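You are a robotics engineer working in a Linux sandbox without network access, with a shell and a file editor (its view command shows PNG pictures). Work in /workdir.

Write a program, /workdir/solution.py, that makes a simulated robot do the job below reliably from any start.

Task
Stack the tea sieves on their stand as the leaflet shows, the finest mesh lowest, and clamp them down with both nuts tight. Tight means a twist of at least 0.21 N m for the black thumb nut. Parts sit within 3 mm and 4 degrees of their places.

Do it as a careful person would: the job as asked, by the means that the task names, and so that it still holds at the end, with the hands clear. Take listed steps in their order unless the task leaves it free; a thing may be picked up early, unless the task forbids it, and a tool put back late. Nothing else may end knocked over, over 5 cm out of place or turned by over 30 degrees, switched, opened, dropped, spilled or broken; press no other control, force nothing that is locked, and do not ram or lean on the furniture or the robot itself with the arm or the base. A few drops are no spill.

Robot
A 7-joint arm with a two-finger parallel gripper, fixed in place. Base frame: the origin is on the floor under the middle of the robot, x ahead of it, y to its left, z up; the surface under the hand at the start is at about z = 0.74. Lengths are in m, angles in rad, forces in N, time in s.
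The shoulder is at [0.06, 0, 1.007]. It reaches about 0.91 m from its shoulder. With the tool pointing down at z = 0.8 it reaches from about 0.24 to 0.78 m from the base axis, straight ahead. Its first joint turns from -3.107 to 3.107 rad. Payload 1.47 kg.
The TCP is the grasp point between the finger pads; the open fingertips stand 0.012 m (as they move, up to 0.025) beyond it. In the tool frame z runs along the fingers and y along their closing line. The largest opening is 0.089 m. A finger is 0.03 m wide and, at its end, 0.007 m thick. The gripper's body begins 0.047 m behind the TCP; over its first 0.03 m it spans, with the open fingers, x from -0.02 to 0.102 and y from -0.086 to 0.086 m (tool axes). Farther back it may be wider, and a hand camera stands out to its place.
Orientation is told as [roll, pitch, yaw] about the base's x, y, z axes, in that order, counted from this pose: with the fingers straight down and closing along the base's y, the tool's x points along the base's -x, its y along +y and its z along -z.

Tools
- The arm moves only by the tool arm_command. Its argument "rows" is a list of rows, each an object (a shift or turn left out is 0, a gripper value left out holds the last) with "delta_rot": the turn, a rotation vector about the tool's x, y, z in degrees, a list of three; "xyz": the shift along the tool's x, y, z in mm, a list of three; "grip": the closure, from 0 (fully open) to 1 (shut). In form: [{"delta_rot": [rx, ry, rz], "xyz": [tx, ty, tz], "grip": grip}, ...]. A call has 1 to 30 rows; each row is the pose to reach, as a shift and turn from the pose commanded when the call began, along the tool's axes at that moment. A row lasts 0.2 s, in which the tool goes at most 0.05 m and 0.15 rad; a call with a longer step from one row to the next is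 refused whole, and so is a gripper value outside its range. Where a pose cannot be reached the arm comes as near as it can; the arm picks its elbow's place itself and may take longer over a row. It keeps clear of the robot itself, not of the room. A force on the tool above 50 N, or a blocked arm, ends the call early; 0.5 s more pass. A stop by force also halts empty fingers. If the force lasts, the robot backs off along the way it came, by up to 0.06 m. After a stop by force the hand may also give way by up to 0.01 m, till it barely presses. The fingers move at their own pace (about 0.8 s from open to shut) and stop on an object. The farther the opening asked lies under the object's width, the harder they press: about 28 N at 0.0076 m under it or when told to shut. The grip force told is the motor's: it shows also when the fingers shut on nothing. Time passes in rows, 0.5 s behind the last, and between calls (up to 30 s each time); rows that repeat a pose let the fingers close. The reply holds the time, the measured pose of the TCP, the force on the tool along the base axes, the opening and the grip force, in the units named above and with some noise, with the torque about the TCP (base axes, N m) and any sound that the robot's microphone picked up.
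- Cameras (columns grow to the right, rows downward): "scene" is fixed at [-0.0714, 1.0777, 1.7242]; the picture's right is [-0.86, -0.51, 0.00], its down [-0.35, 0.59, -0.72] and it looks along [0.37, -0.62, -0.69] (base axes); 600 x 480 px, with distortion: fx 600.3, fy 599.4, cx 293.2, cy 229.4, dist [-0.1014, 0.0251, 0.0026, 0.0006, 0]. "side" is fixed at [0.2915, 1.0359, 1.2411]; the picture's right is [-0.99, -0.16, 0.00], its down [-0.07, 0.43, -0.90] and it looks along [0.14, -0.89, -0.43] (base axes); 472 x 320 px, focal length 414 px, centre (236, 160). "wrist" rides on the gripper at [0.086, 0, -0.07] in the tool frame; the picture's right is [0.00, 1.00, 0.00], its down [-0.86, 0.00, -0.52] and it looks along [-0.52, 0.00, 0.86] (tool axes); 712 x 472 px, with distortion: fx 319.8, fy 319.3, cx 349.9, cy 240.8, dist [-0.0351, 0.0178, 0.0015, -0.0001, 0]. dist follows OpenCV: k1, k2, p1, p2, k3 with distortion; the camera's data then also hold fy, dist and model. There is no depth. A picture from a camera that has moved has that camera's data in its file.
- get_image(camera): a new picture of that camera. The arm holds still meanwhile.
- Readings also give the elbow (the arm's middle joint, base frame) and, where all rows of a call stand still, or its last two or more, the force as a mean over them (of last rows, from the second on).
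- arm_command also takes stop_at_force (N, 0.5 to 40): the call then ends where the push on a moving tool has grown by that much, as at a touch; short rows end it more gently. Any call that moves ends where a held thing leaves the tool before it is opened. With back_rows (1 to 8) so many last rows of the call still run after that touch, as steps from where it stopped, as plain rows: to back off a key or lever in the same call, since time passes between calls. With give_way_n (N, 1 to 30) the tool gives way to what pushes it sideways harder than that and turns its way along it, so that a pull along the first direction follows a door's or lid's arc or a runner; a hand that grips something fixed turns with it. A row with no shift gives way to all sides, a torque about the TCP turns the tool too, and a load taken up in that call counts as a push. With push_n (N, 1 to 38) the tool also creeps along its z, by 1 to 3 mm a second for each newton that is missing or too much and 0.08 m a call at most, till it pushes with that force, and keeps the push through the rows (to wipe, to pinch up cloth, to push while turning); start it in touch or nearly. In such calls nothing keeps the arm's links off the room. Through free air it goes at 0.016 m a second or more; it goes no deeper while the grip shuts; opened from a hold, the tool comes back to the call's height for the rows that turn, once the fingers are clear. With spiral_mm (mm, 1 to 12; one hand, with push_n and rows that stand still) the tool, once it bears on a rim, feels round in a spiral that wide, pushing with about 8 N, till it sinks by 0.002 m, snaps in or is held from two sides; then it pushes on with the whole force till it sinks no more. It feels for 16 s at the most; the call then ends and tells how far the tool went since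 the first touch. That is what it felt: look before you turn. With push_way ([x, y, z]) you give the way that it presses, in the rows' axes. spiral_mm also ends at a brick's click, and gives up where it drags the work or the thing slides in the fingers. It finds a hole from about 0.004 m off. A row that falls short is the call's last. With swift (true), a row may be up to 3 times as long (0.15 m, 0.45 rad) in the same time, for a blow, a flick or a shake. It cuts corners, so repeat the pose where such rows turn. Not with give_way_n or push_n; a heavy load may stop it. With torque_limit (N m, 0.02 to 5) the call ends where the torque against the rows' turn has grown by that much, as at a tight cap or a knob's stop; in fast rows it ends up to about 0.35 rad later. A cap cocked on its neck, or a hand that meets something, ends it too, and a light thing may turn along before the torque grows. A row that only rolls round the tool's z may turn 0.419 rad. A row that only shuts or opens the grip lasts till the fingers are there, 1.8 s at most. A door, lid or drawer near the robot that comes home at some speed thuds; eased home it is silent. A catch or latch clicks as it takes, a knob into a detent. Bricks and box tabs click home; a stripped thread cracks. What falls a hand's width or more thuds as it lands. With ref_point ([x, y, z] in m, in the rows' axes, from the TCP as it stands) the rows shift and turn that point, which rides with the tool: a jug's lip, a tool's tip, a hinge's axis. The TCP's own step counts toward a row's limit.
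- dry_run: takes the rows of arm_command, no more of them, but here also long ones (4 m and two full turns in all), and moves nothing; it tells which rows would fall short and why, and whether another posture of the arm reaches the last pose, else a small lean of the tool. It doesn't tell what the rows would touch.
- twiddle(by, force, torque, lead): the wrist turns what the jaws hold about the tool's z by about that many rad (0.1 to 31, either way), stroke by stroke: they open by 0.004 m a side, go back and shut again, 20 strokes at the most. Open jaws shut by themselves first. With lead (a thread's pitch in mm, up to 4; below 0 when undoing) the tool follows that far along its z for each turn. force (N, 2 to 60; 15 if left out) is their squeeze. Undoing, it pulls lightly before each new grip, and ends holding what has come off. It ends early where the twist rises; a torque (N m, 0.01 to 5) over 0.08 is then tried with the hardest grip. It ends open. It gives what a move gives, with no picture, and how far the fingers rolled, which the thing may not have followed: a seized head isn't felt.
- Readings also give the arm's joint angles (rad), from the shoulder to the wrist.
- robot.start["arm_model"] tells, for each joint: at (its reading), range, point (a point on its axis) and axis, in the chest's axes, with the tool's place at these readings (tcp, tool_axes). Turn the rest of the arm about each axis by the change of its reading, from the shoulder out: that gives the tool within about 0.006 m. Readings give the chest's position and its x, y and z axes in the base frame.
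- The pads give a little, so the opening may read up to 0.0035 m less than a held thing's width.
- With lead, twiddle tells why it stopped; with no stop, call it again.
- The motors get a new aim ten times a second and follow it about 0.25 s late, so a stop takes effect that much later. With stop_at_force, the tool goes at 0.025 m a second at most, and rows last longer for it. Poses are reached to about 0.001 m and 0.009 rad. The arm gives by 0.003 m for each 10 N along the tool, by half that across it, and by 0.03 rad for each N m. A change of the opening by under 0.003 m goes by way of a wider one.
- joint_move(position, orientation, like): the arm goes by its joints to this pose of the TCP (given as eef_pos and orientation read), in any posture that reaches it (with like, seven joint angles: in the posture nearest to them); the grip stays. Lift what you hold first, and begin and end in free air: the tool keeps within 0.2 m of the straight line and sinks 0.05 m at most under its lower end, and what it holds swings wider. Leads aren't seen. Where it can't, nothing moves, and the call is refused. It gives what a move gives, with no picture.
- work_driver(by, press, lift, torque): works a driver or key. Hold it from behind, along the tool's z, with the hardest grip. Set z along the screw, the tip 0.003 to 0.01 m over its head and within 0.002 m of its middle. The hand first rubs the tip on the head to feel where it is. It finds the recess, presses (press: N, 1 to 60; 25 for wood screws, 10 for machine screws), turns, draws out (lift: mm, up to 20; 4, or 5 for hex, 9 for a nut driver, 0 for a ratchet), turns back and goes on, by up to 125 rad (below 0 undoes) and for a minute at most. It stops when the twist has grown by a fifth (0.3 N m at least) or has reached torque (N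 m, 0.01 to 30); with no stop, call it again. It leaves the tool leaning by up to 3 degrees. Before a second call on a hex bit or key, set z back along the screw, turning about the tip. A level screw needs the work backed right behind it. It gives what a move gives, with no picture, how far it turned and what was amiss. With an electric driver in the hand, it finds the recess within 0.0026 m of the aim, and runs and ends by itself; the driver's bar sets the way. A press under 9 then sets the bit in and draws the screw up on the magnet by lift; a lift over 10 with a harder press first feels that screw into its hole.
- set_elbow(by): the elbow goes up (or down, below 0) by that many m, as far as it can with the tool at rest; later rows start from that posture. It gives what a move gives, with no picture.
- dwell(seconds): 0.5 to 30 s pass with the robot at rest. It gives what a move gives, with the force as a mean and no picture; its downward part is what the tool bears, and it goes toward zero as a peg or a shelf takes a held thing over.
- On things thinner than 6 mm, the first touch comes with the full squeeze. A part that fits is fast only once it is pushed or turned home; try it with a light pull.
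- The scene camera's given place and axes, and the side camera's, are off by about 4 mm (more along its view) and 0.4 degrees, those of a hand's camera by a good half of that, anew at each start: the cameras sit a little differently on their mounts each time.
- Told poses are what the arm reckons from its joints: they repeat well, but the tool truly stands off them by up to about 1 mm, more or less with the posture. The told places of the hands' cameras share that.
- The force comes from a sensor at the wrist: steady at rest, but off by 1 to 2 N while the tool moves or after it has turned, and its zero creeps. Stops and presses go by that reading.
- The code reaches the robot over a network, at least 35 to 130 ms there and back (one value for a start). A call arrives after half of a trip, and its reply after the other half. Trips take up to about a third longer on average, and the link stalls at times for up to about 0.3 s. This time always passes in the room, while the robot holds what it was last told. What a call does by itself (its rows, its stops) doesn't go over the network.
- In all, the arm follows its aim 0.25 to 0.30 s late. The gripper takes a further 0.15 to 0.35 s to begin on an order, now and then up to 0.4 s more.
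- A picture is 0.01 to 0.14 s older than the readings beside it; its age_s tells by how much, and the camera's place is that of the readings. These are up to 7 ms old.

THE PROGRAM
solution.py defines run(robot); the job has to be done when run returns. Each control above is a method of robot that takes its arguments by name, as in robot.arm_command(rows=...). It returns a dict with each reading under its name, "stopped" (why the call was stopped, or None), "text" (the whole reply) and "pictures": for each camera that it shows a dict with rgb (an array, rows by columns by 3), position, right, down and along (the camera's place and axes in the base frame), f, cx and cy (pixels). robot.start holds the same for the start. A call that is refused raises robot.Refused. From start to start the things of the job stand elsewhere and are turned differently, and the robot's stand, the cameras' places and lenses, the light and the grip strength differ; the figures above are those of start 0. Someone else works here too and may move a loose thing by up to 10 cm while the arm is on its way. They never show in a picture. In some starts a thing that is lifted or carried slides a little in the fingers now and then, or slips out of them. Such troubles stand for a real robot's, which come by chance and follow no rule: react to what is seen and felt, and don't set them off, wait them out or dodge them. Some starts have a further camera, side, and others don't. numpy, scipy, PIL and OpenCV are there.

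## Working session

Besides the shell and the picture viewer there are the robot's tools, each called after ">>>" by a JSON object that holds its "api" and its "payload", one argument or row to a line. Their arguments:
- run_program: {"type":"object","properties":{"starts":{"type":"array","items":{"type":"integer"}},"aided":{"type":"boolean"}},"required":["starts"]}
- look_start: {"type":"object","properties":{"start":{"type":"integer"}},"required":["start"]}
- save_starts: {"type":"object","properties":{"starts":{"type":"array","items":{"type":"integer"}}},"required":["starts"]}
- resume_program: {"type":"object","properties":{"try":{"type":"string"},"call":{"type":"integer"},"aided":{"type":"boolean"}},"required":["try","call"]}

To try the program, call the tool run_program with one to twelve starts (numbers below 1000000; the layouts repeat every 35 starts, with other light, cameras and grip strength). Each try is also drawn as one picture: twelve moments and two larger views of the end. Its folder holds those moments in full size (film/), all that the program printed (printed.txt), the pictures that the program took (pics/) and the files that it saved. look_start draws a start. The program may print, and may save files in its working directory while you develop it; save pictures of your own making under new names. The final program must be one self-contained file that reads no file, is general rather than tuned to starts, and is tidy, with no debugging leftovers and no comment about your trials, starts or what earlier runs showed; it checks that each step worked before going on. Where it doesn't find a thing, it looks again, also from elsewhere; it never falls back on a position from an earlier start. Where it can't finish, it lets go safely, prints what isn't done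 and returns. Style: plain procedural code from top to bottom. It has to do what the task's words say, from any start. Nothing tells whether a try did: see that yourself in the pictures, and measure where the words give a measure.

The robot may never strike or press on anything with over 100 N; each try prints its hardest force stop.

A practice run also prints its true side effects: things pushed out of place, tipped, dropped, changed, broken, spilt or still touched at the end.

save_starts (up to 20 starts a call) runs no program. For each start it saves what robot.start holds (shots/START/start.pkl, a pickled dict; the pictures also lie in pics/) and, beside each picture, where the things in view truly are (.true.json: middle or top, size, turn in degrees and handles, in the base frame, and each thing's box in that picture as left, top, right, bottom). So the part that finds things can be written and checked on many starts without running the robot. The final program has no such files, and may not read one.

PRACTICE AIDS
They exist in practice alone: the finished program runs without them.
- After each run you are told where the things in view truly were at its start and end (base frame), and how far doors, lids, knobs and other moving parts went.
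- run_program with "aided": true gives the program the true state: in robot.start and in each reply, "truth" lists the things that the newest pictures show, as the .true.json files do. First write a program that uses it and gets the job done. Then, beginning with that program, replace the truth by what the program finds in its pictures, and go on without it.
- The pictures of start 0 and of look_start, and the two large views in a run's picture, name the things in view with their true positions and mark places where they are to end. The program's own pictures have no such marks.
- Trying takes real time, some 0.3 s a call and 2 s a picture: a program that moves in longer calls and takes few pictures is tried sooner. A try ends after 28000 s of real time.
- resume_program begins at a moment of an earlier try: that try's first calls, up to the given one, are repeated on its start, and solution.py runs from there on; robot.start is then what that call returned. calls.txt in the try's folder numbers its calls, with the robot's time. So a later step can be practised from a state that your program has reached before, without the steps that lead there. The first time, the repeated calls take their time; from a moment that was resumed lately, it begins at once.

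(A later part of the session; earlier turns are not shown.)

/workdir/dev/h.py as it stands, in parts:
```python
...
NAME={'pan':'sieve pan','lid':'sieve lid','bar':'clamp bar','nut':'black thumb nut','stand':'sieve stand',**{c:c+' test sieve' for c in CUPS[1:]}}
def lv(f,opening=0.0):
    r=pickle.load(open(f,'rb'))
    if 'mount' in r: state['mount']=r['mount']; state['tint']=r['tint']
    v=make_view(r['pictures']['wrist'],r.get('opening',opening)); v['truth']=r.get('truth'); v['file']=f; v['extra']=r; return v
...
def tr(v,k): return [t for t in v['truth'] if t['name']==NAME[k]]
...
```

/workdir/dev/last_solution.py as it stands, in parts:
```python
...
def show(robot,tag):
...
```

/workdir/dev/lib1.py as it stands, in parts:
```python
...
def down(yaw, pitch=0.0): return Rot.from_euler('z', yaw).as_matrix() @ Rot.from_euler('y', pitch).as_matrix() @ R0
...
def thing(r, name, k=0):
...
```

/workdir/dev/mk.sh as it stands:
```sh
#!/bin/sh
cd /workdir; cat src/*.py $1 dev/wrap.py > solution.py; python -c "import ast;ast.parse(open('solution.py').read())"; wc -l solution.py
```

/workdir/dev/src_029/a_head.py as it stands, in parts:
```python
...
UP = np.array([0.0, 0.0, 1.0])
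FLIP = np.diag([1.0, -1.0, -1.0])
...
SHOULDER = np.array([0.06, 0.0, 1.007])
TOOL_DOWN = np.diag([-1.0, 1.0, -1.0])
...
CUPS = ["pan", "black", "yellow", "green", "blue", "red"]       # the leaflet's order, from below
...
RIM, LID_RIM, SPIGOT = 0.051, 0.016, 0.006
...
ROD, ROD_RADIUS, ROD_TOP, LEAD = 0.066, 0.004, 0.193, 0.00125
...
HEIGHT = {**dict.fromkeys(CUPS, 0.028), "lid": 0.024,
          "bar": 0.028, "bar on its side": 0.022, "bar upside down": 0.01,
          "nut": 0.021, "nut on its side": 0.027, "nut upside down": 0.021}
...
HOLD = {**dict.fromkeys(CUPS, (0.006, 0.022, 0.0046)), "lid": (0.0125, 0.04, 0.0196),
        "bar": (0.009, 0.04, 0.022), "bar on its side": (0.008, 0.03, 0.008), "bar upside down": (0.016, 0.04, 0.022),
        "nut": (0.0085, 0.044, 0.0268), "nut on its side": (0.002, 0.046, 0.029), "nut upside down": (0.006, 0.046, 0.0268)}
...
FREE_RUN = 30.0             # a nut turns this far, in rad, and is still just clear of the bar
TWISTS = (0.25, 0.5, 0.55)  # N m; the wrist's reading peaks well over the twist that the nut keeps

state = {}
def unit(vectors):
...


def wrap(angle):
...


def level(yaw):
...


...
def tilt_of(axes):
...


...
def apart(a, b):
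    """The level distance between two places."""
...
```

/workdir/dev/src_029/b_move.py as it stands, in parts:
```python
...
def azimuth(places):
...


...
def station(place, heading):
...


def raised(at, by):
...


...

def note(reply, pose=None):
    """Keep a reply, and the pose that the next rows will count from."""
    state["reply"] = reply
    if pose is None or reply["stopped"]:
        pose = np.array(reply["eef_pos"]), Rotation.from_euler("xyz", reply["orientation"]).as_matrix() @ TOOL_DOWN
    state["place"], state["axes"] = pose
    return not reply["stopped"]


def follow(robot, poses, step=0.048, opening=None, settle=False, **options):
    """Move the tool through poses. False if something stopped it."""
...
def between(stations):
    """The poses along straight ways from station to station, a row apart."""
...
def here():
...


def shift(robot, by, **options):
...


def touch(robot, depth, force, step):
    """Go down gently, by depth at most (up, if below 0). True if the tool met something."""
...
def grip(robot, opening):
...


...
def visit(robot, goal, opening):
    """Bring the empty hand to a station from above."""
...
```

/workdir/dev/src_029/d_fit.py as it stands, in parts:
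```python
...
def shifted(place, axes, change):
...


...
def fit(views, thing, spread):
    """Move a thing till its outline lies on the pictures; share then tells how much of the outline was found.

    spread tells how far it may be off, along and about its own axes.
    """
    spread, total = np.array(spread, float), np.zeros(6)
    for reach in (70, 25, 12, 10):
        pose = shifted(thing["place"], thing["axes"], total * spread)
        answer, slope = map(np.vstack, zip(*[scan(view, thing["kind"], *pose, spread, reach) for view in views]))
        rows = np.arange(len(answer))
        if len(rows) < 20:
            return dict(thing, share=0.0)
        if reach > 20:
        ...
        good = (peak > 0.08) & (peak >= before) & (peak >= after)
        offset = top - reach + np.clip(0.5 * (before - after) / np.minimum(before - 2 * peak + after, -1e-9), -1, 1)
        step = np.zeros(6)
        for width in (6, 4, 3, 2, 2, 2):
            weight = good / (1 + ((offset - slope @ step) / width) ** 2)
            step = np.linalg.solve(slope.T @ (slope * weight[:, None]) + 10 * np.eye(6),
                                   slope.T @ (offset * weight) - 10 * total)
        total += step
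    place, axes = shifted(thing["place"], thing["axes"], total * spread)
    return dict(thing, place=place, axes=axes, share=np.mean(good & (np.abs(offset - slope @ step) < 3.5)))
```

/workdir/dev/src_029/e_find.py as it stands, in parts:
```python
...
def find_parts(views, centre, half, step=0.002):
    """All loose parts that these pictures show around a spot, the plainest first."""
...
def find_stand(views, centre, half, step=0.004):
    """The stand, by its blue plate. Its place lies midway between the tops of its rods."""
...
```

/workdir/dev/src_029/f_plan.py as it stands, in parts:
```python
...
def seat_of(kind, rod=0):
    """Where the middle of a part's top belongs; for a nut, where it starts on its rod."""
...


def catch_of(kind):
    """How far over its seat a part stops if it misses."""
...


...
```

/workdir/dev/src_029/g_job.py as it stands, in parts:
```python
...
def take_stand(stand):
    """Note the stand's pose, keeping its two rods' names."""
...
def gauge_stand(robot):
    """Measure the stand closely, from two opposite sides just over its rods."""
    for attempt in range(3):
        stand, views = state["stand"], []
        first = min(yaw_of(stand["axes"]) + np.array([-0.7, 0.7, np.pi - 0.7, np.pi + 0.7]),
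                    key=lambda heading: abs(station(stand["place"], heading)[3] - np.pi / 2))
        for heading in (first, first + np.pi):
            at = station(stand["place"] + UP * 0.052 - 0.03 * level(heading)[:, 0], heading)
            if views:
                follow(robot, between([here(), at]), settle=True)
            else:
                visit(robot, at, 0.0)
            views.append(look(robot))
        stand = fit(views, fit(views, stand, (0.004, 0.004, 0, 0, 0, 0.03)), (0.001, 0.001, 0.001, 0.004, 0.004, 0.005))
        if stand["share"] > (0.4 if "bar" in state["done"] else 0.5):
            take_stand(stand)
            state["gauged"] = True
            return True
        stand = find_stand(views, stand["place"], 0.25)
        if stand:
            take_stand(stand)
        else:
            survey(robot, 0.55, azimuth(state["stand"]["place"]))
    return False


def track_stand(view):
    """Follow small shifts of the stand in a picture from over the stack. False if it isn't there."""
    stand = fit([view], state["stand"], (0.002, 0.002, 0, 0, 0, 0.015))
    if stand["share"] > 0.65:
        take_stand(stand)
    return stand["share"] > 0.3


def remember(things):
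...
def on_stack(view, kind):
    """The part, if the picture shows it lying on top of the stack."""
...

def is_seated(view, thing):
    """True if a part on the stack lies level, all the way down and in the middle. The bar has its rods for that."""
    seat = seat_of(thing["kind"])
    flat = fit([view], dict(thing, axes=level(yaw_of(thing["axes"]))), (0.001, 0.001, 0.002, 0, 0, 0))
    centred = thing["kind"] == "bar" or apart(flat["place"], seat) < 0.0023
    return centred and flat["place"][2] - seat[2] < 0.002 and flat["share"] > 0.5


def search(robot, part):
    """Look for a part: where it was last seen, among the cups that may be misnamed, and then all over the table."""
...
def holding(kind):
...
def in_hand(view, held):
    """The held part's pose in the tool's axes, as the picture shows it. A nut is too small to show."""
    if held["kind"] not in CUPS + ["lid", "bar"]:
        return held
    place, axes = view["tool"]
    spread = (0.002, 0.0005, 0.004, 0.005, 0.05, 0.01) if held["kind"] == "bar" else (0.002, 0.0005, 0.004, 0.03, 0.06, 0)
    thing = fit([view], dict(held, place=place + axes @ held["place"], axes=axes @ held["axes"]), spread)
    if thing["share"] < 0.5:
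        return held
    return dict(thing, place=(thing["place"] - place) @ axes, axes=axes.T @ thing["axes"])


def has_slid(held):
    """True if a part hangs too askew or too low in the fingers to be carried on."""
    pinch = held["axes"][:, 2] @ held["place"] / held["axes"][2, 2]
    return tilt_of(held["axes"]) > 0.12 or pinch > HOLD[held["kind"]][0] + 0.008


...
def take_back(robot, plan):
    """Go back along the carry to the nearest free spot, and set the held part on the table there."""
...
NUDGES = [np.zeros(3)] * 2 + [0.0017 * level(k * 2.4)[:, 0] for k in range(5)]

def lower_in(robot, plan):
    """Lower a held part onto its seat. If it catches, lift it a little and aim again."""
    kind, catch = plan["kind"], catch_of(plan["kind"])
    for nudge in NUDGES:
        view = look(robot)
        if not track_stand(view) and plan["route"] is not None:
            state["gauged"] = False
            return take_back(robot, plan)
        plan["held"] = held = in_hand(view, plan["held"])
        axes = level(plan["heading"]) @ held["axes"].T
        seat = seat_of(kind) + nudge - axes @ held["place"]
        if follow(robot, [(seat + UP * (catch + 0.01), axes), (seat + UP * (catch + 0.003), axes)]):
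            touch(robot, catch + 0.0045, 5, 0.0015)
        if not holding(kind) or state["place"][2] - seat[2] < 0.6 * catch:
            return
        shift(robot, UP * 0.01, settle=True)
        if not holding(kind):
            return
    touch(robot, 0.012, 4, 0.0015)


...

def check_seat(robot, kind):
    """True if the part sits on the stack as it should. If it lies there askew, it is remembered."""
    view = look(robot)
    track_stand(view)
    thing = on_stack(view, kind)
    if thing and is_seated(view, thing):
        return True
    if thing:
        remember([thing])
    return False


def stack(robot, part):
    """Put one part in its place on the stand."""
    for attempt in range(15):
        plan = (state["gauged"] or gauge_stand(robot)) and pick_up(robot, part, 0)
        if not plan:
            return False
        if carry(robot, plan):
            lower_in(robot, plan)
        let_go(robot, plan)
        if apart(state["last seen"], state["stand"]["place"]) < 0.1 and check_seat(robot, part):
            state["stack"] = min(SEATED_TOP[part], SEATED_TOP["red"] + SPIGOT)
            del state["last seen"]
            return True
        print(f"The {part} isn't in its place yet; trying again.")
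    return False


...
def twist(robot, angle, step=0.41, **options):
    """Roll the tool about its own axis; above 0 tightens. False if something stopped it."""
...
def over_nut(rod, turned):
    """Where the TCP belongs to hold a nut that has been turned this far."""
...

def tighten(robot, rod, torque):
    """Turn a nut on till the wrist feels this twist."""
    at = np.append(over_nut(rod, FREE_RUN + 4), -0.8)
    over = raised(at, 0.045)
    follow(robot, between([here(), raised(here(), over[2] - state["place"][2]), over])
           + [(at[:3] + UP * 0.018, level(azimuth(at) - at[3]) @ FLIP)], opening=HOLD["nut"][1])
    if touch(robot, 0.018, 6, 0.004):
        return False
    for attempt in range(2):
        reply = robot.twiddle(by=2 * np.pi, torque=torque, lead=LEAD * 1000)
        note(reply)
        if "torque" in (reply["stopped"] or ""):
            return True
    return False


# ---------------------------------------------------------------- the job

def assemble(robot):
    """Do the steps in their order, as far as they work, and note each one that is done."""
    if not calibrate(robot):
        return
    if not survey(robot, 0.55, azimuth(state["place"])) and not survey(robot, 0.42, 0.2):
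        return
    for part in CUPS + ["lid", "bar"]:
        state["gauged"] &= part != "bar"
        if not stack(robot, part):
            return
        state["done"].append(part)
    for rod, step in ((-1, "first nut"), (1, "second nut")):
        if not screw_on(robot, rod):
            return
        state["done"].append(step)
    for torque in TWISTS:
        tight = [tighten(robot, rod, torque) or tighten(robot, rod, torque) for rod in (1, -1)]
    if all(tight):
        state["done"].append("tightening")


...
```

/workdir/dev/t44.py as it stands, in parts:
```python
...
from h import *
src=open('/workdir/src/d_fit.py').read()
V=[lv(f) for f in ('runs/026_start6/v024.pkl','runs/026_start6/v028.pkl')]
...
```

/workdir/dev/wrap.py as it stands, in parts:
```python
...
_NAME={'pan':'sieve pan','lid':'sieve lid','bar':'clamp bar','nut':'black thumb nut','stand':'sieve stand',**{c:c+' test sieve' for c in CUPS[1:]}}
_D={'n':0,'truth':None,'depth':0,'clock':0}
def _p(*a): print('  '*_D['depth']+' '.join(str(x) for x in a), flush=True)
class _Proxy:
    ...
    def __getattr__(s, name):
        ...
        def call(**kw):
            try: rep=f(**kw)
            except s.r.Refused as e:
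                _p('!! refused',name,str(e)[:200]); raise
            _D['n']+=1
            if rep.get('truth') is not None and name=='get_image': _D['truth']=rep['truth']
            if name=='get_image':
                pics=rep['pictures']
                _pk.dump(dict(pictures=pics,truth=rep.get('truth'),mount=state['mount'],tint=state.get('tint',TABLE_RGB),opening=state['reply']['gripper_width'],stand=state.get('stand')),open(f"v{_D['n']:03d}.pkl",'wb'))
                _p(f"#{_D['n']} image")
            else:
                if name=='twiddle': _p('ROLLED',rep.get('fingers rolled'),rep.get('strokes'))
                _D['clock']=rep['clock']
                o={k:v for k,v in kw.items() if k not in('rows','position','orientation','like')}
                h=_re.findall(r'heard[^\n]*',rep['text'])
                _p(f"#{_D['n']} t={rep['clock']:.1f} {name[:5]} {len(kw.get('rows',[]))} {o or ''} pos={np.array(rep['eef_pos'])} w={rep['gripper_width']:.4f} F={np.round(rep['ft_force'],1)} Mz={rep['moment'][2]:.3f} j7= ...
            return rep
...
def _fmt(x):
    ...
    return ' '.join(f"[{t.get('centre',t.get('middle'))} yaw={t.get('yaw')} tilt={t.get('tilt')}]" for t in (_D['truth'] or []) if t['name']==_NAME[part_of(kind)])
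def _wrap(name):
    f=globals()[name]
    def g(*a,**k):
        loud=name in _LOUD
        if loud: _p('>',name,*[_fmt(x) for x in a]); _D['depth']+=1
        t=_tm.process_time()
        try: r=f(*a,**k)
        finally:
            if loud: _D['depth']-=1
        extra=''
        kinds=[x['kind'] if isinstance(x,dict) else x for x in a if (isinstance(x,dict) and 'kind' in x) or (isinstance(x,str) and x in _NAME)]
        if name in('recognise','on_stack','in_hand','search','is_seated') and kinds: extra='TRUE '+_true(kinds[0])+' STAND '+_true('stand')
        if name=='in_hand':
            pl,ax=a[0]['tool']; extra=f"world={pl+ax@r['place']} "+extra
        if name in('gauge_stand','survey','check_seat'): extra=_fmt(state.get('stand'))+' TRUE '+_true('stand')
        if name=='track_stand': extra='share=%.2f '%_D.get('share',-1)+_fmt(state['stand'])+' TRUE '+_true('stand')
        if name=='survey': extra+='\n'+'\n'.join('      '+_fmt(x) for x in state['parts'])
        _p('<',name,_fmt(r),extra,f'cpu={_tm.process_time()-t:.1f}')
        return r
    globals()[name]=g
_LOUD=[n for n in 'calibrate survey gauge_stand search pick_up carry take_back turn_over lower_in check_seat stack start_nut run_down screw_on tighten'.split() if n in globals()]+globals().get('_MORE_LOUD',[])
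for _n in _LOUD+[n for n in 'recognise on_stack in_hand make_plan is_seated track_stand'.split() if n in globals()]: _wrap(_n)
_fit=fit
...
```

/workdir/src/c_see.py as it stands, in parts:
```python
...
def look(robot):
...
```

View /workdir/view/a.png

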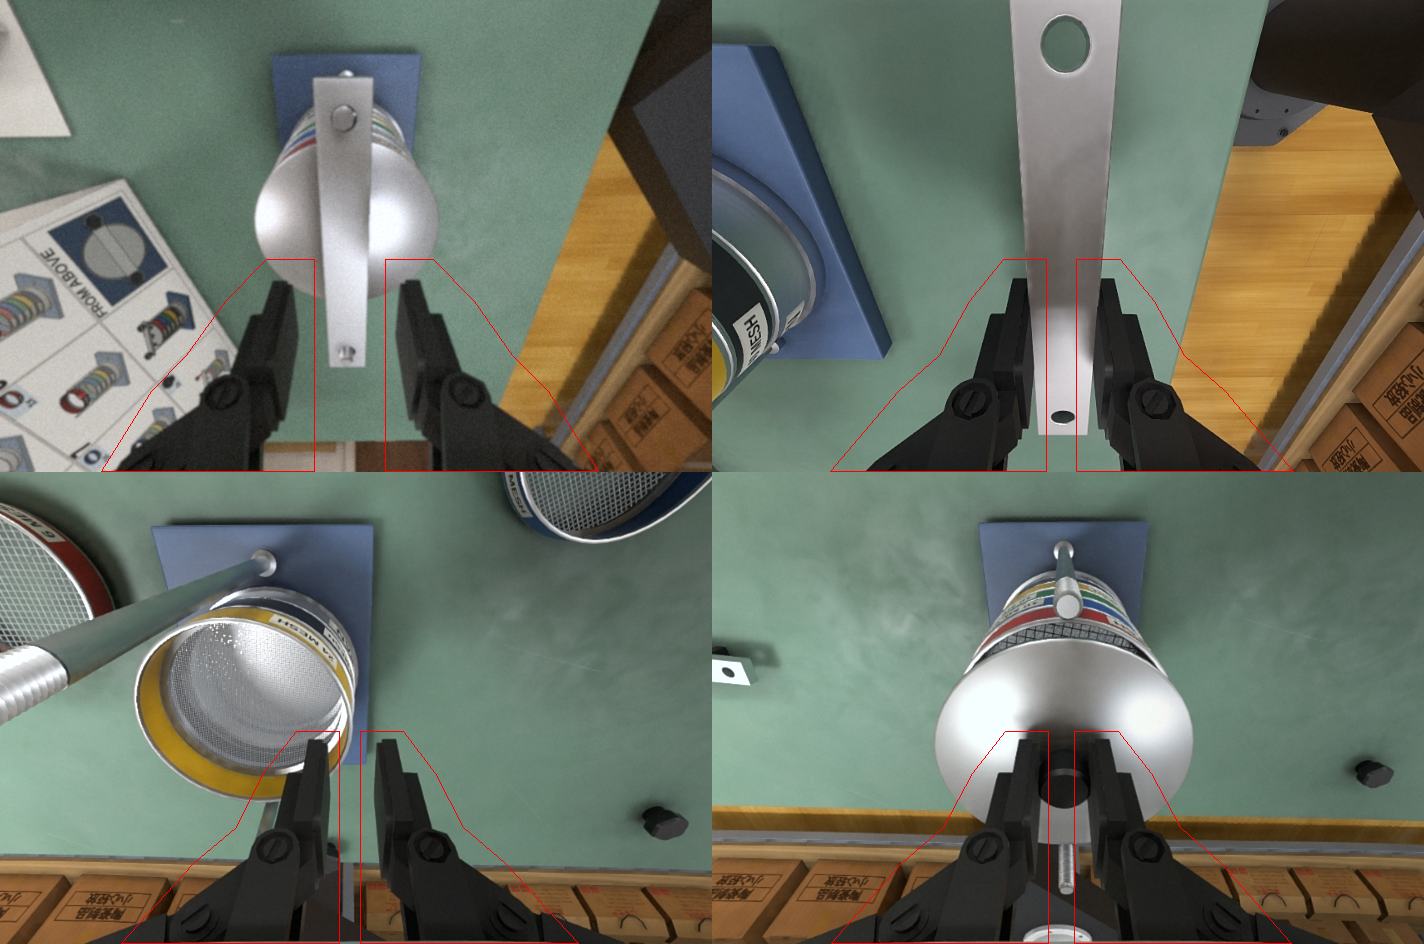

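```bash
cd /workdir && cat dev/t7.py && python - <<'EOF'
def sub(f,a,b):
    s=open(f).read(); assert s.count(a)==1,(f,a,s.count(a)); open(f,'w').write(s.replace(a,b))
sub('src/d_fit.py','''    place, axes = shifted(thing["place"], thing["axes"], total * spread)
    return dict(thing, place=place, axes=axes, share=np.mean(good & (np.abs(offset - slope @ step) < 3.5)))
''','''    place, axes = shifted(thing["place"], thing["axes"], total * spread)
    found, telling = good & (np.abs(offset - slope @ step) < 3.5), unit(slope[:, :2] / spread[:2]) ** 2
    return dict(thing, place=place, axes=axes, share=min(found.mean(), *(2 * found @ telling / (telling.sum(0) + 3))))
''')
sub('src/d_fit.py','''    """Move a thing till its outline lies on the pictures; share then tells how much of the outline was found.

    spread tells how far it may be off, along and about its own axes.
    """''','''    """Move a thing till its outline lies on the pictures. spread tells how far it may be off, along and about its axes.

    share then tells how much of the outline was found. It is low too if the edges found all run one way.
    """''')
EOF
cd dev && cat > t49.py <<'EOF'
from h import *
import re
# bar pictures: hover, in hand, seated
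out={'recognise':[], 'in_hand':[], 'on_stack':[]}
for d in sorted(glob.glob('../runs/029_start*')+glob.glob('../runs/018_start*')):
    last=None; part=None
    for l in open(d+'/printed.txt'):
        m=re.search(r'#(\d+) image',l)
        if m: last=f'{d}/v{int(m[1]):03d}.pkl'
        m=re.search(r'> stack +(\w+)',l)
        if m: part=m[1]
        if '> screw_on' in l: part=None
        m=re.search(r'< (recognise|in_hand|on_stack) ',l)
        if m and part=='bar':
            v=lv(last); T=tr(v,'bar')
            if not T or T[0].get('tilt',0)>10: continue
            t=T[0]; c=np.array([*t['centre'][:2],t['centre'][2]+0.014]); A=level(np.radians(t['yaw']))
            if v['extra'].get('stand'): state['stand']=v['extra']['stand']
            sh=[fit([v],dict(kind='bar',place=c+A[:,0]*dx,axes=A),(.003,.003,0.002,0,0,.02)) for dx in (0,-0.02,0.02)]
            s=f"{last[8:]} z={c[2]:.3f} "+' '.join('%.2f(%4.1f)'%(x['share'],1000*(x['place']-c)@A[:,0]) for x in sh)
            if m[1]=='on_stack':
                x=on_stack(v,'bar'); s+=' on_stack '+(('%.2f %s %s'%(x['share'],np.round((x['place']-c)*1000,1),is_seated(v,x))) if x else 'None')
            out[m[1]].append(s)
for k in out: print(k); print('\n'.join(out[k]))
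EOF
python t49.py
```

```text
from h import *
def report(found,T,only=None):
    out=[]; used=set()
    for k in CUPS+['lid','bar','nut']:
        for t in [t for t in T if t['name']==NAME[k]]:
            c=[(np.linalg.norm(f['place'][:2]-t['centre'][:2]),i) for i,f in enumerate(found)]
            d,i=min(c) if c else (1,0)
            if d<0.02:
                used.add(i); f=found[i]
                if f['kind']!=k: out.append(f'WRONG {k}->{f["kind"]}')
                elif d>0.005 or f['share']<0.65 or tilt_of(f['axes'])>0.001: out.append('%s d%.1f s%.2f t%.0f'%(k,d*1e3,f['share'],np.degrees(tilt_of(f['axes']))))
            elif only is None or (only==k and apart(t['centre'],C)<0.001): out.append('MISS '+k)
    out+=['FALSE %s %s %.2f'%(f['kind'],np.round(f['place'][:2],2),f['share']) for i,f in enumerate(found) if i not in used]
    return out
E={}
for d in STARTS:
    sh=cal(d)
    V=[lv(f'runs/014_start{d}/s{k}.pkl') for k in range(5)]
    T=[]
    for v in V: T+=[t for t in v['truth'] if not any(t['name']==o['name'] and t['centre']==o['centre'] for o in T)]
    t0=time.time(); s=find_stand(V,(0.2,0),0.8); state['stand']=s; t1=time.time(); t=tr(V[2],'stand')[0]
    F=find_parts(V,s['place'],0.55)
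    print(d,'%.2f'%sh,'stand %.2f'%s['share'],np.round((s['place']-t['centre'])[:2]*1e3),round(np.degrees(wrap(2*(yaw_of(s['axes'])-np.radians(t['yaw'])))/2)),'%.1f %.1f'%(t1-t0,time.time()-t1),report(F,T))
    for k,n in enumerate(['pan','black','green','blue','lid','bar','nut']):
        fn=f'runs/014_start{d}/h{k}.pkl'
        if not os.path.exists(fn): continue
        v=lv(fn,0.035); t=min(tr(v,n),key=lambda t:np.linalg.norm(np.array(t['centre'])-v['position']))
        T=v['truth']; C=t['centre']; F=find_parts([v],t['centre'],0.14); r=report(F,T,n)
        if r: print('   h',n,r)
        for f in F:
            if apart(f['place'],C)<0.01: E.setdefault(n,[]).append(((f['place']-C)@v['tool'][1])[:2]*1e3)
for n,e in E.items(): print(n,np.mean(e,0).round(2),np.std(e,0).round(2))
recognise
018_start10/v143.pkl z=0.768 1.00( 0.9) 0.17(-17.7) 0.46(18.4)
018_start11/v155.pkl z=0.768 1.00(-0.2) 0.42(-16.5) 0.17(18.5)
018_start13/v157.pkl z=0.768 1.00(-0.7) 0.37(-16.9) 0.17(18.0)
018_start14/v178.pkl z=0.768 1.00( 1.0) 0.17(-17.7) 0.37(17.5)
018_start15/v142.pkl z=0.768 1.00( 0.0) 0.39(-18.1) 0.54(18.5)
018_start2/v147.pkl z=0.768 1.00( 0.7) 0.45(-17.6) 0.53(19.0)
018_start4/v174.pkl z=0.768 1.00(-0.2) 0.54(-18.7) 0.34(18.2)
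018_start5/v143.pkl z=0.768 1.00(-0.3) 0.45(-18.0) 0.17(18.3)
018_start6/v156.pkl z=0.768 1.00( 1.6) 0.39(-16.9) 0.38(18.6)
018_start8/v197.pkl z=0.768 1.00( 1.0) 0.23(-17.5) 0.45(18.8)
018_start9/v163.pkl z=0.768 1.00( 1.2) 0.17(-17.5) 0.37(17.6)
029_start16/v144.pkl z=0.768 1.00( 0.1) 0.23(-18.2) 0.45(17.7)
029_start17/v166.pkl z=0.768 1.00( 0.4) 0.20(-18.4) 0.42(18.8)
029_start17/v195.pkl z=0.768 1.00( 0.2) 0.17(-18.6) 0.37(17.0)
029_start18/v159.pkl z=0.768 1.00( 0.0) 0.42(-17.2) 0.23(18.6)
029_start19/v167.pkl z=0.768 1.00( 0.3) 0.17(-18.3) 0.46(17.5)
029_start19/v230.pkl z=0.768 1.00(-0.5) 0.37(-16.8) 0.17(18.3)
029_start20/v150.pkl z=0.768 1.00( 0.2) 0.37(-16.0) 0.14(18.9)
029_start21/v162.pkl z=0.768 1.00( 0.5) 0.17(-18.2) 0.37(17.1)
029_start22/v159.pkl z=0.768 1.00(-0.6) 0.17(-19.2) 0.54(17.7)
029_start23/v171.pkl z=0.768 0.97( 2.0) 0.42(-16.2) 0.11(20.8)
029_start24/v173.pkl z=0.768 1.00(-0.1) 0.17(-18.7) 0.56(18.3)
029_start25/v144.pkl z=0.768 1.00(-1.0) 0.45(-18.2) 0.23(17.6)
029_start26/v174.pkl z=0.768 1.00(-0.4) 0.17(-18.8) 0.56(18.0)
029_start3/v178.pkl z=0.768 1.00(-0.3) 0.20(-19.1) 0.42(18.0)
029_start3/v206.pkl z=0.768 1.00( 0.5) 0.53(-18.0) 0.25(18.4)
in_hand
018_start10/v148.pkl z=0.809 0.84( 1.1) 0.19(-17.6) 0.39(19.5)
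018_start10/v150.pkl z=0.957 0.86( 1.2) 0.17(-17.4) 0.35(19.3)
018_start11/v160.pkl z=0.810 0.93(-0.4) 0.41(-17.9) 0.23(17.9)
018_start11/v162.pkl z=0.957 0.86(-0.5) 0.40(-19.1) 0.48(15.7)
018_start13/v162.pkl z=0.811 0.88(-0.7) 0.42(-19.1) 0.21(17.9)
018_start13/v164.pkl z=0.957 0.82( 0.2) 0.35(-15.4) 0.33(18.5)
018_start15/v147.pkl z=0.810 0.98(-0.3) 0.57(-12.2) 0.36(15.6)
018_start15/v149.pkl z=0.958 0.86( 0.2) 0.49(-15.4) 0.39(18.6)
018_start2/v152.pkl z=0.809 0.86( 1.1) 0.28(-17.4) 0.38(15.9)
018_start2/v154.pkl z=0.958 0.86( 1.0) 0.23(-17.6) 0.42(19.3)
018_start4/v179.pkl z=0.810 0.86( 0.5) 0.44(-17.9) 0.46(13.4)
018_start4/v181.pkl z=0.958 0.86( 0.2) 0.33(-18.4) 0.33(18.7)
018_start5/v148.pkl z=0.811 1.00(-0.7) 0.31(-18.5) 0.27(17.8)
018_start5/v150.pkl z=0.959 0.86(-0.6) 0.36(-19.1) 0.18(18.0)
018_start8/v202.pkl z=0.810 0.95( 0.2) 0.24(-18.2) 0.46(18.0)
018_start8/v204.pkl z=0.957 0.80( 0.7) 0.46(-14.5) 0.34(19.3)
018_start9/v168.pkl z=0.811 0.83( 0.9) 0.21(-17.5) 0.37(19.5)
018_start9/v170.pkl z=0.957 0.86( 0.5) 0.23(-18.0) 0.40(18.9)
029_start16/v149.pkl z=0.810 0.98(-0.5) 0.60(-9.2) 0.25(16.0)
029_start16/v151.pkl z=0.959 0.74(-0.1) 0.45(-13.9) 0.30(17.8)
029_start17/v171.pkl z=0.810 0.74(-0.9) 0.00(-25.6) 0.57(17.4)
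029_start17/v200.pkl z=0.810 0.86(-0.0) 0.50(-13.1) 0.43(18.5)
029_start17/v202.pkl z=0.959 0.84( 0.3) 0.51(-14.3) 0.36(18.4)
029_start18/v164.pkl z=0.810 1.00(-0.8) 0.45(-18.1) 0.26(17.5)
029_start18/v166.pkl z=0.959 0.79(-0.5) 0.31(-15.1) 0.21(14.8)
029_start19/v235.pkl z=0.810 0.86(-0.0) 0.45(-17.2) 0.31(19.3)
029_start19/v237.pkl z=0.959 0.65( 0.0) 0.28(-16.0) 0.05(17.4)
029_start20/v155.pkl z=0.810 0.95(-0.6) 0.53(-19.1) 0.23(17.8)
029_start20/v157.pkl z=0.959 0.71(-0.3) 0.34(-17.5) 0.22(17.9)
029_start21/v167.pkl z=0.809 0.82( 0.6) 0.45(-12.7) 0.40(19.1)
029_start21/v169.pkl z=0.959 0.84( 0.3) 0.42(-14.6) 0.34(17.7)
029_start22/v164.pkl z=0.809 1.00(-0.8) 0.57(-10.8) 0.36(17.0)
029_start22/v166.pkl z=0.960 0.86(-0.4) 0.42(-15.8) 0.40(18.0)
029_start23/v176.pkl z=0.810 0.88( 0.0) 0.50(-16.0) 0.25(18.7)
029_start23/v178.pkl z=0.958 0.84(-0.2) 0.50(-16.2) 0.15(17.8)
029_start23/v182.pkl z=0.953 0.82( 0.5) 0.50(-15.8) 0.29(18.0)
029_start23/v186.pkl z=0.954 0.84( 0.5) 0.47(-16.6) 0.26(18.2)
029_start23/v190.pkl z=0.952 0.82( 0.3) 0.47(-16.3) 0.09(18.0)
029_start23/v194.pkl z=0.953 0.84(-0.2) 0.50(-16.2) 0.19(17.7)
029_start23/v198.pkl z=0.953 0.82( 0.5) 0.50(-16.8) 0.26(18.5)
029_start23/v202.pkl z=0.953 0.82( 0.3) 0.49(-16.5) 0.27(18.2)
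029_start24/v178.pkl z=0.810 0.98(-1.4) 0.59(-10.5) 0.53(17.2)
029_start24/v180.pkl z=0.959 0.86(-0.7) 0.56(-14.5) 0.38(17.8)
029_start25/v149.pkl z=0.810 0.93(-0.7) 0.49(-19.0) 0.48(11.8)
029_start25/v151.pkl z=0.959 0.78( 0.3) 0.36(-18.4) 0.15(19.2)
029_start26/v179.pkl z=0.810 0.98(-0.3) 0.33(-18.5) 0.38(15.5)
029_start26/v181.pkl z=0.960 0.88(-0.0) 0.21(-18.3) 0.36(16.2)
029_start3/v184.pkl z=0.809 0.94(-1.3) 0.24(-19.8) 0.58(17.1)
029_start3/v212.pkl z=0.810 0.91( 0.5) 0.45(-18.1) 0.20(18.9)
029_start3/v214.pkl z=0.959 0.80(-0.1) 0.35(-18.3) 0.36(14.4)
on_stack
018_start10/v155.pkl z=0.925 0.77( 1.9) 0.23(-17.5) 0.31(18.7) on_stack 0.76 [ 1.1 -1.4 -1. ] True
018_start11/v167.pkl z=0.925 0.79(-0.7) 0.24(-17.7) 0.11(19.4) on_stack 0.80 [ 0.1  1.  -0.6] True
018_start13/v169.pkl z=0.925 0.78(-0.4) 0.23(-18.1) 0.23(19.0) on_stack 0.78 [ 0.2 -0.3 -0.2] True
018_start15/v154.pkl z=0.925 0.79( 0.1) 0.23(-19.2) 0.22(18.7) on_stack 0.84 [-0.1 -0.2 -1.5] True
018_start2/v159.pkl z=0.925 0.75( 0.8) 0.22(-20.7) 0.23(18.6) on_stack 0.77 [-0.7  0.3 -0.6] True
018_start4/v186.pkl z=0.925 0.77( 0.8) 0.22(-17.9) 0.23(20.2) on_stack 0.74 [-0.3  0.9 -1.2] True
018_start5/v155.pkl z=0.925 0.80(-1.0) 0.22(-19.3) 0.29(18.8) on_stack 0.85 [-0.2  0.6 -2.4] True
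018_start8/v209.pkl z=0.925 0.80( 0.8) 0.28(-20.0) 0.28(19.3) on_stack 0.81 [-1.2 -0.5 -0.9] True
018_start9/v175.pkl z=0.925 0.75( 1.4) 0.17(-18.3) 0.39(19.6) on_stack 0.74 [ 0.4 -1.5 -0.9] True
029_start16/v156.pkl z=0.925 0.76(-0.2) 0.42(-19.2) 0.34(16.3) on_stack 0.77 [-0.6  0.5 -0.5] True
029_start17/v207.pkl z=0.925 0.80( 0.6) 0.11(-22.4) 0.34(16.8) on_stack 0.81 [ 0.2 -0.4 -1.4] True
029_start18/v171.pkl z=0.925 0.80( 0.5) 0.22(-18.0) 0.28(19.3) on_stack 0.80 [ 0.5  1.4 -0. ] True
029_start19/v242.pkl z=0.925 0.79(-0.9) 0.28(-19.5) 0.29(18.7) on_stack 0.79 [ 0.3  0.9 -0.2] True
029_start20/v162.pkl z=0.925 0.81( 0.0) 0.34(-15.8) 0.28(20.0) on_stack 0.81 [-0.1 -0.3 -0.3] True
029_start21/v174.pkl z=0.925 0.81( 0.7) 0.34(-23.4) 0.17(17.3) on_stack 0.84 [-0.3 -1.4 -2.1] True
029_start22/v171.pkl z=0.925 0.79(-0.1) 0.17(-20.5) 0.28(18.4) on_stack 0.83 [ 0.2 -0.2 -1.6] True
029_start23/v209.pkl z=0.943 0.83(-0.1) 0.37(-16.6) 0.23(18.6) on_stack None
029_start24/v185.pkl z=0.925 0.81(-0.6) 0.31(-21.1) 0.22(17.7) on_stack 0.81 [ 0.7 -0.4 -1. ] True
029_start25/v156.pkl z=0.925 0.76(-0.3) 0.16(-18.6) 0.34(18.3) on_stack 0.77 [ 0.6  1.1 -0.3] True
029_start26/v186.pkl z=0.925 0.79( 0.4) 0.23(-18.9) 0.19(18.6) on_stack 0.81 [-0.1  0.2 -1.3] True
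029_start3/v219.pkl z=0.925 0.71( 0.3) 0.28(-18.0) 0.25(20.1) on_stack 0.71 [-0.1  0.4 -0.8] True
```

```bash
cd /workdir && python dev/t7.py 2>&1 | tail -32; cd dev; cat > t50.py <<'EOF'
from h import *
import re
# survey regression on logged runs
def report(found,T):
    out=[]; used=set()
    for k in CUPS+['lid','bar','nut']:
        for t in [t for t in T if t['name']==NAME[k]]:
            c=[(np.linalg.norm(f['place'][:2]-t['centre'][:2]),i) for i,f in enumerate(found)]
            d,i=min(c) if c else (1,0)
            if d<0.02:
                used.add(i); f=found[i]
                if f['kind']!=k: out.append(f'WRONG {k}->{f["kind"]}')
                elif d>0.005 or f['share']<0.65 or tilt_of(f['axes'])>0.001: out.append('%s d%.1f s%.2f t%.0f'%(k,d*1e3,f['share'],np.degrees(tilt_of(f['axes']))))
            else: out.append('MISS '+k)
    out+=['FALSE %s %s %.2f'%(f['kind'],np.round(f['place'][:2],2),f['share']) for i,f in enumerate(found) if i not in used]
    return out
for d in sorted(sum([glob.glob(f'../runs/{n}_start*') for n in sys.argv[1:]],[])):
    fs=[]; on=False
    for l in open(d+'/printed.txt'):
        if '> survey' in l: on=True
        if '< survey' in l: break
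        m=re.search(r'#(\d+) image',l)
        if m and on: fs.append(f'{d}/v{int(m[1]):03d}.pkl')
    V=[lv(f) for f in fs]; T=[]
    if not V or V[0]['truth'] is None: continue
    for v in V: T+=[t for t in v['truth'] if not any(t['name']==o['name'] and t['centre']==o['centre'] for o in T)]
    s=find_stand(V,SHOULDER+(0.1,0,0),0.8); state['stand']=s
    print(d[8:],'stand %.2f'%s['share'],report(find_parts(V,s['place'],0.6),T))
EOF
python t50.py 018 029
```

```text
1 0.97 stand 0.98 [-1.  0.] -1 0.8 6.6 []
7 0.90 stand 0.90 [-3.  0.] 0 0.8 6.5 []
8 1.00 stand 0.90 [-2. -0.] 0 0.6 4.8 []
9 1.00 stand 0.95 [-1.  1.] 0 0.9 5.6 []
12 0.89 stand 0.68 [1. 0.] 0 0.9 5.7 []
16 0.96 stand 0.71 [-3. -1.] 0 1.0 7.8 ['blue d5.6 s0.78 t8']
18 0.97 stand 0.77 [-2.  1.] 0 0.9 6.7 []
19 0.99 stand 0.93 [-1.  0.] 0 0.8 6.3 []
22 0.99 stand 0.97 [-0. -1.] 0 0.9 5.3 []
28 0.99 stand 0.93 [-1. -0.] 0 0.7 6.1 []
30 1.00 stand 0.81 [2. 2.] 0 0.7 5.4 ['WRONG yellow->pan']
31 1.00 stand 0.95 [-0. -0.] 0 0.8 5.4 ['WRONG red->black']
pan [ 0.22 -0.15] [0.44 0.73]
black [ 0.   -0.09] [0.67 0.69]
green [ 0.15 -0.03] [0.58 0.59]
blue [-0.08 -0.22] [0.69 0.82]
lid [-0.31 -0.15] [0.5  0.58]
bar [ 0.19 -0.58] [0.51 0.76]
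nut [-0.56 -0.23] [0.63 0.59]
018_start10 stand 0.86 ['black d3.7 s0.82 t4']
018_start11 stand 0.92 ['blue d2.9 s0.85 t10']
018_start13 stand 0.79 ['yellow d4.2 s0.72 t7']
018_start14 stand 0.92 []
018_start15 stand 0.85 []
018_start2 stand 0.75 []
018_start3 stand 0.90 ['pan d2.5 s1.00 t4', 'WRONG blue->black', 'WRONG red->pan']
018_start4 stand 0.82 ['WRONG blue->black']
018_start5 stand 0.77 []
018_start6 stand 0.80 []
018_start8 stand 0.87 ['WRONG yellow->pan']
018_start9 stand 0.85 []
029_start16 stand 0.73 ['blue d3.8 s0.86 t4', 'red d3.6 s0.85 t3']
029_start17 stand 0.87 ['WRONG blue->black', 'red d3.9 s0.78 t8']
029_start18 stand 0.77 ['WRONG green->black']
029_start19 stand 0.93 []
029_start20 stand 0.82 ['WRONG blue->black']
029_start21 stand 0.91 ['WRONG blue->black', 'WRONG red->pan']
029_start22 stand 0.93 ['WRONG yellow->black']
029_start23 stand 0.84 []
029_start24 stand 0.81 ['WRONG blue->black']
029_start25 stand 0.84 ['yellow d2.8 s0.58 t0']
029_start26 stand 0.87 ['yellow d3.1 s0.85 t3', 'WRONG red->black']
029_start3 stand 0.96 ['WRONG blue->pan', 'WRONG red->pan']
```

```bash
cd /workdir && python - <<'EOF'
def sub(f,a,b):
    s=open(f).read(); assert s.count(a)==1,(f,a,s.count(a)); open(f,'w').write(s.replace(a,b))
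sub('src/b_move.py','''def note(reply, pose=None):
    """Keep a reply, and the pose that the next rows will count from."""
    state["reply"] = reply
    if pose is None or reply["stopped"]:
        pose = np.array(reply["eef_pos"]), Rotation.from_euler("xyz", reply["orientation"]).as_matrix() @ TOOL_DOWN
    state["place"], state["axes"] = pose
    return not reply["stopped"]
''','''def measured_pose():
    reply = state["reply"]
    return np.array(reply["eef_pos"]), Rotation.from_euler("xyz", reply["orientation"]).as_matrix() @ TOOL_DOWN


def note(reply, pose=None):
    """Keep a reply, and the pose that the next rows will count from."""
    state["reply"] = reply
    state["place"], state["axes"] = measured_pose() if pose is None or reply["stopped"] else pose
    return not reply["stopped"]
''')
g='src/g_job.py'
sub(g,'''    stand = fit([view], state["stand"], (0.002, 0.002, 0, 0, 0, 0.015))
    if stand["share"] > 0.65:
        take_stand(stand)
''','''    stand = fit([view], state["stand"], (0.002, 0.002, 0.001, 0.004, 0.004, 0.015))
    if stand["share"] > 0.65:
        take_stand(dict(stand, place=stand["place"] + stand["axes"][:, 2] * (state["stack"] + HEIGHT["pan"] - ROD_TOP)))
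''')
sub(g,'''def is_seated(view, thing):''','''def is_seated(view, thing, play):''')
sub(g,'''apart(flat["place"], seat) < 0.0023''','''apart(flat["place"], seat) < play''')
sub(g,'''    """The held part's pose in the tool's axes, as the picture shows it. A nut is too small to show."""
    if held["kind"] not in CUPS + ["lid", "bar"]:
        return held
''','''    """The held part's pose in the tool's axes, as the picture shows it. A nut is too small to show."""
    if held["kind"] not in CUPS + ["lid", "bar"]:
        return held
''')
sub(g,'''    if thing["share"] < 0.5:
        return held
    return dict(thing, place''','''    if thing["share"] < 0.55:
        return dict(held, share=thing["share"])
    return dict(thing, place''')
sub(g,'''    """True if a part hangs too askew or too low in the fingers to be carried on."""
    pinch = held["axes"][:, 2] @ held["place"] / held["axes"][2, 2]
    return tilt_of''','''    """True if a part hangs too askew or too low in the fingers to be carried on, or the bar doesn't show in its place."""
    pinch = held["axes"][:, 2] @ held["place"] / held["axes"][2, 2]
    if held["kind"] == "bar" and held["share"] < 0.55:
        return True
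    return tilt_of''')
sub(g,'''def lower_in(robot, plan):
    """Lower a held part onto its seat. If it catches, lift it a little and aim again."""
    kind, catch = plan["kind"], catch_of(plan["kind"])
    for nudge in NUDGES:
        view = look(robot)
        if not track_stand(view) and plan["route"] is not None:
            state["gauged"] = False
            return take_back(robot, plan)
''','''def centre(robot, held):
    """Ease a part off its seat, and bring it to the middle of its play there."""
    lift = UP * (measured_pose()[0][2] + 0.0008 - state["place"][2])
    for attempt in range(5):
        place, axes = measured_pose()
        error = (seat_of(held["kind"]) - place - axes @ held["place"]) * (1, 1, 0)
        if attempt and np.linalg.norm(error) < 0.00045:
            return
        shift(robot, 0.7 * error if attempt else lift, settle=True)


def lower_in(robot, plan):
    """Lower a held part onto its seat. If it catches, lift it a little and aim again; if that fails, take it back."""
    kind, catch = plan["kind"], catch_of(plan["kind"])
    for nudge in NUDGES:
        view = look(robot)
        if not track_stand(view) and plan["route"] is not None:
            break
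''')
sub(g,'''        if not holding(kind) or state["place"][2] - seat[2] < 0.6 * catch:
            return
        shift(robot, UP * 0.01, settle=True)
        if not holding(kind):
            return
    touch(robot, 0.012, 4, 0.0015)
''','''        if holding(kind) and state["place"][2] - seat[2] < 0.6 * SPIGOT:
            centre(robot, held)
            return
        shift(robot, UP * (seat[2] + catch + 0.01 - state["place"][2]), settle=True)
        if not holding(kind):
            return
    state["gauged"] = False
    if plan["route"] is None:
        touch(robot, 0.012, 4, 0.0015)
    else:
        take_back(robot, plan)
''')
sub(g,'''def check_seat(robot, kind):
    """True if the part sits on the stack as it should. If it lies there askew, it is remembered."""
    view = look(robot)
    track_stand(view)
    thing = on_stack(view, kind)
    if thing and is_seated(view, thing):
        return True
    if thing:
        remember([thing])
    return False
''','''def check_seat(robot, kind, play):
    """True if the part sits on the stack as it should. If it lies there askew, it is remembered."""
    for turn in (0.0, 0.7, -0.7):
        if turn:
            heading = azimuth(state["stand"]["place"]) + turn
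            visit(robot, station(state["stand"]["place"] + UP * 0.052 - 0.03 * level(heading)[:, 0], heading), 0.0)
        view = look(robot)
        track_stand(view)
        thing = on_stack(view, kind)
        if thing and is_seated(view, thing, play):
            return True
        if thing:
            remember([thing])
            break
    return False
''')
sub(g,'''        if apart(state["last seen"], state["stand"]["place"]) < 0.1 and check_seat(robot, part):''',
'''        play = min(0.0016 + 0.0003 * attempt, 0.0025)
        if apart(state["last seen"], state["stand"]["place"]) < 0.1 and check_seat(robot, part, play):''')
s=open(g).read()
a=s.index('def tighten(robot'); b=s.index('# ---------------------------------------------------------------- the job')
s=s[:a]+'''def reach_nut(robot, rod):
    """Bring the open fingers down around a nut that has been run down."""
    at = np.append(over_nut(rod, FREE_RUN + 4), -0.8)
    over = raised(at, 0.045)
    follow(robot, between([here(), raised(here(), over[2] - state["place"][2]), over])
           + [(at[:3] + UP * 0.018, level(azimuth(at) - at[3]) @ FLIP)], opening=HOLD["nut"][1])
    return not touch(robot, 0.018, 6, 0.004)


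def stands_firm(robot):
    """Turn a nut on with the hardest grip. True if it stops, so that the fingers ride over its lobes."""
    grip(robot, 0.0)
    widths = []
    for step in range(7):
        twist(robot, 0.2)
        widths.append(state["reply"]["gripper_width"])
    grip(robot, HOLD["nut"][1])
    twist(robot, -1.4)
    return max(widths - np.minimum.accumulate(widths)) > 0.002


def tighten(robot):
    """Tighten the nuts in turn, a step at a time. True if both then stand firm."""
    for torque, turn in TWISTS:
        for rod in (1, -1):
            if reach_nut(robot, rod):
                note(robot.twiddle(by=turn, torque=torque, lead=LEAD * 1000))
    return all([reach_nut(robot, rod) and any(stands_firm(robot) for stroke in range(5)) for rod in (1, -1)])


'''+s[b:]
open(g,'w').write(s)
sub(g,'''    for torque in TWISTS:
        tight = [tighten(robot, rod, torque) or tighten(robot, rod, torque) for rod in (1, -1)]
    if all(tight):
        state["done"].append("tightening")
''','''    if tighten(robot) or (gauge_stand(robot) and tighten(robot)):
        state["done"].append("tightening")
''')
sub('src/a_head.py','''TWISTS = (0.25, 0.5, 0.55)  # N m; the wrist's reading peaks well over the twist that the nut keeps''',
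'''TWISTS = ((0.25, 10.0), (0.5, 2.5))     # N m and rad at most; the wrist's reading peaks well over what the nut keeps''')
EOF
grep -n "state\[\"nuts\"\]" src/*.py
```

```text
src/d_fit.py:102:    for rod in {-1, 1} - set(state["nuts"]):
src/g_job.py:409:    return np.array([*state["nuts"][rod][:2], TABLE + SEATED_TOP["nut"] + HOLD["nut"][0] - 0.001 - LEAD * turned / (2 * np.pi)])
src/g_job.py:440:                state["nuts"][rod] = place
```

```bash
cd /workdir && python - <<'EOF'
def sub(f,a,b):
    s=open(f).read(); assert s.count(a)==1,(f,a,s.count(a)); open(f,'w').write(s.replace(a,b))
sub('src/g_job.py','''    if tighten(robot) or (gauge_stand(robot) and tighten(robot)):
        state["done"].append("tightening")
''','''    for attempt in range(3):
        if tighten(robot):
            state["done"].append("tightening")
            return
        if gauge_stand(robot):
            state["nuts"] = {rod: seat_of("nut", rod) for rod in (-1, 1)}
''')
EOF
for d in runs/029_start* runs/018_start*; do awk '/> lower_in +<plan bar/{p=1} /< lower_in/{p=0} p' $d/printed.txt | grep stop_at_force | sed -E 's/.*pos=//; s/STOP.*/STOP/' | head -2; done; cat dev/exp6.py
```

```text
[0.4374 0.1239 0.9339] w=0.0221 F=[-0.5 -0.1  2.7] Mz=-0.020 j7=-0.066  
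[0.3825 0.3569 0.9339] w=0.0221 F=[0.4 0.4 2.2] Mz=-0.010 j7=1.604  
[ 0.3011 -0.3126  0.9376] w=0.0220 F=[0.5 0.  0.4] Mz=0.000 j7=-0.257 STOP
[0.4588 0.414  0.9376] w=0.0219 F=[ 0.1 -0.1  0.6] Mz=0.000 j7=-0.002 STOP
[0.5516 0.0645 0.9334] w=0.0221 F=[0.2 0.2 0.7] Mz=0.000 j7=0.12 STOP
[0.4303 0.336  0.9342] w=0.0220 F=[-0.7 -0.5  3.2] Mz=-0.030 j7=1.372  
[0.3855 0.4837 0.9347] w=0.0220 F=[-0.1 -0.2  2. ] Mz=0.000 j7=-1.295  
[0.3885 0.5059 0.9526] w=0.0219 F=[-1.1  1.   0.5] Mz=0.010 j7=1.787 STOP
[0.389  0.506  0.9529] w=0.0219 F=[-1.1  1.3 -0.2] Mz=-0.020 j7=1.777 STOP
[0.4564 0.3433 0.9338] w=0.0220 F=[-0.7 -0.8  3.2] Mz=0.050 j7=-1.613  
[0.4046 0.3912 0.934 ] w=0.0221 F=[-0.2 -0.7  3. ] Mz=0.020 j7=-1.655  
[0.4144 0.3715 0.9376] w=0.0220 F=[-0.1 -0.2  0.1] Mz=0.010 j7=-1.55 STOP
[0.3205 0.4314 0.934 ] w=0.0219 F=[-0.9 -1.   3. ] Mz=-0.030 j7=1.866  
[0.4565 0.4139 0.9374] w=0.0219 F=[ 0.2 -0.1  0.6] Mz=0.000 j7=1.597 STOP
[0.2924 0.4729 0.9373] w=0.0220 F=[-0.1  0.1  0.7] Mz=-0.010 j7=-1.232 STOP
[0.4628 0.4239 0.9337] w=0.0221 F=[-0.1  0.   1.7] Mz=0.000 j7=1.602  
[0.4911 0.3782 0.9361] w=0.0219 F=[ 0.2 -0.3  0.7] Mz=0.000 j7=-1.641 STOP
[0.5263 0.3443 0.9375] w=0.0220 F=[0.  0.2 0.3] Mz=0.000 j7=-1.723 STOP
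[0.3789 0.3522 0.9337] w=0.0221 F=[-0.3 -0.5  2.1] Mz=-0.020 j7=1.541  
[0.4292 0.3938 0.9374] w=0.0221 F=[ 0.1 -0.3  0.2] Mz=-0.010 j7=-1.471 STOP
[0.4506 0.3761 0.9369] w=0.0220 F=[ 0.3 -0.2  0.5] Mz=-0.010 j7=-1.738 STOP
[0.5276 0.4141 0.9373] w=0.0219 F=[ 1.1 -0.8  0.2] Mz=-0.010 j7=1.51 STOP

def run(robot):
    state.clear()
    state.update(mount=np.zeros(3), parts=[], done=CUPS + ["lid", "bar"], nuts={}, stack=0.16, gauged=False)
    note(robot.start)
    calibrate(robot)
    survey(robot, 0.55, azimuth(state["place"]))
    gauge_stand(robot)
    state["nuts"] = {r: seat_of("nut", r) for r in (-1,1) if seat_of("nut", r)[1] < 0.08}
    rod = -list(state["nuts"])[0]
    print("RESULT", screw_on(robot, rod))
    for torque in TWISTS:
        print([tighten(robot, rod, torque) or tighten(robot, rod, torque) for rod in (1, -1)])
    rise(robot)
```

```bash
cd /workdir && python - <<'EOF'
def sub(f,a,b):
    s=open(f).read(); assert s.count(a)==1,(f,a,s.count(a)); open(f,'w').write(s.replace(a,b))
g='src/g_job.py'
sub(g,'''    """Ease a part off its seat, and bring it to the middle of its play there."""
    lift = UP * (measured_pose()[0][2] + 0.0008 - state["place"][2])
    for attempt in range(5):
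        place, axes = measured_pose()
        error = (seat_of(held["kind"]) - place - axes @ held["place"]) * (1, 1, 0)
        if attempt and np.linalg.norm(error) < 0.00045:
            return
        shift(robot, 0.7 * error if attempt else lift, settle=True)
''','''    """Bring a part that hangs in its seat to the middle of its play."""
    for attempt in range(4):
        place, axes = measured_pose()
        error = (seat_of(held["kind"]) - place - axes @ held["place"]) * (1, 1, 0)
        if np.linalg.norm(error) < 0.00045:
            return
        shift(robot, 0.7 * error, settle=True)
''')
sub(g,'''        if holding(kind) and state["place"][2] - seat[2] < 0.6 * SPIGOT:
            centre(robot, held)
''','''        if holding(kind) and state["place"][2] - seat[2] < 0.6 * min(catch, 0.01):
            follow(robot, [(seat + UP * 0.0008, axes)], settle=True)
            centre(robot, held)
''')
w='dev/wrap.py'
sub(w,"start_nut run_down screw_on tighten'","start_nut run_down screw_on tighten stands_firm centre'")
sub(w,"""w={rep['gripper_width']:.4f} F=""","""w={rep['gripper_width']:.4f} g={rep['grip_force']:.0f} F=""")
sub(w,"""        _p('<',name,_fmt(r),extra,f'cpu={_tm.process_time()-t:.1f}')
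""","""        _p('<',name,_fmt(r),extra,f'cpu={_tm.process_time()-t:.1f}')
        if name in _PEEK and _D['truth']: _peek(a[0],name)
""")
sub(w,"""def _wrap(name):""","""_PEEK=globals().get('_PEEK',('start_nut','run_down','tighten','reach_nut'))
def _peek(robot,tag):
    T=robot.get_image(camera='wrist')['truth']; S=[t for t in T if t['name']=='sieve stand']
    if not S: return
    c=np.array(S[0]['centre'])
    _p('PEEK',tag,c[:2],S[0]['yaw'],' '.join('%2.0f,%2.0f|'%tuple((np.array(t['centre'])-c)[:2]*1000) for k in CUPS+['lid','bar'] for t in T if t['name']==_NAME[k]),[(t['centre'][2],t['yaw']) for t in T if 'nut' in t['name']])
def _wrap(name):""")
sub(w,"is_seated track_stand'","is_seated track_stand reach_nut'")
EOF
dev/mk.sh
```

```text
1432 solution.py
```

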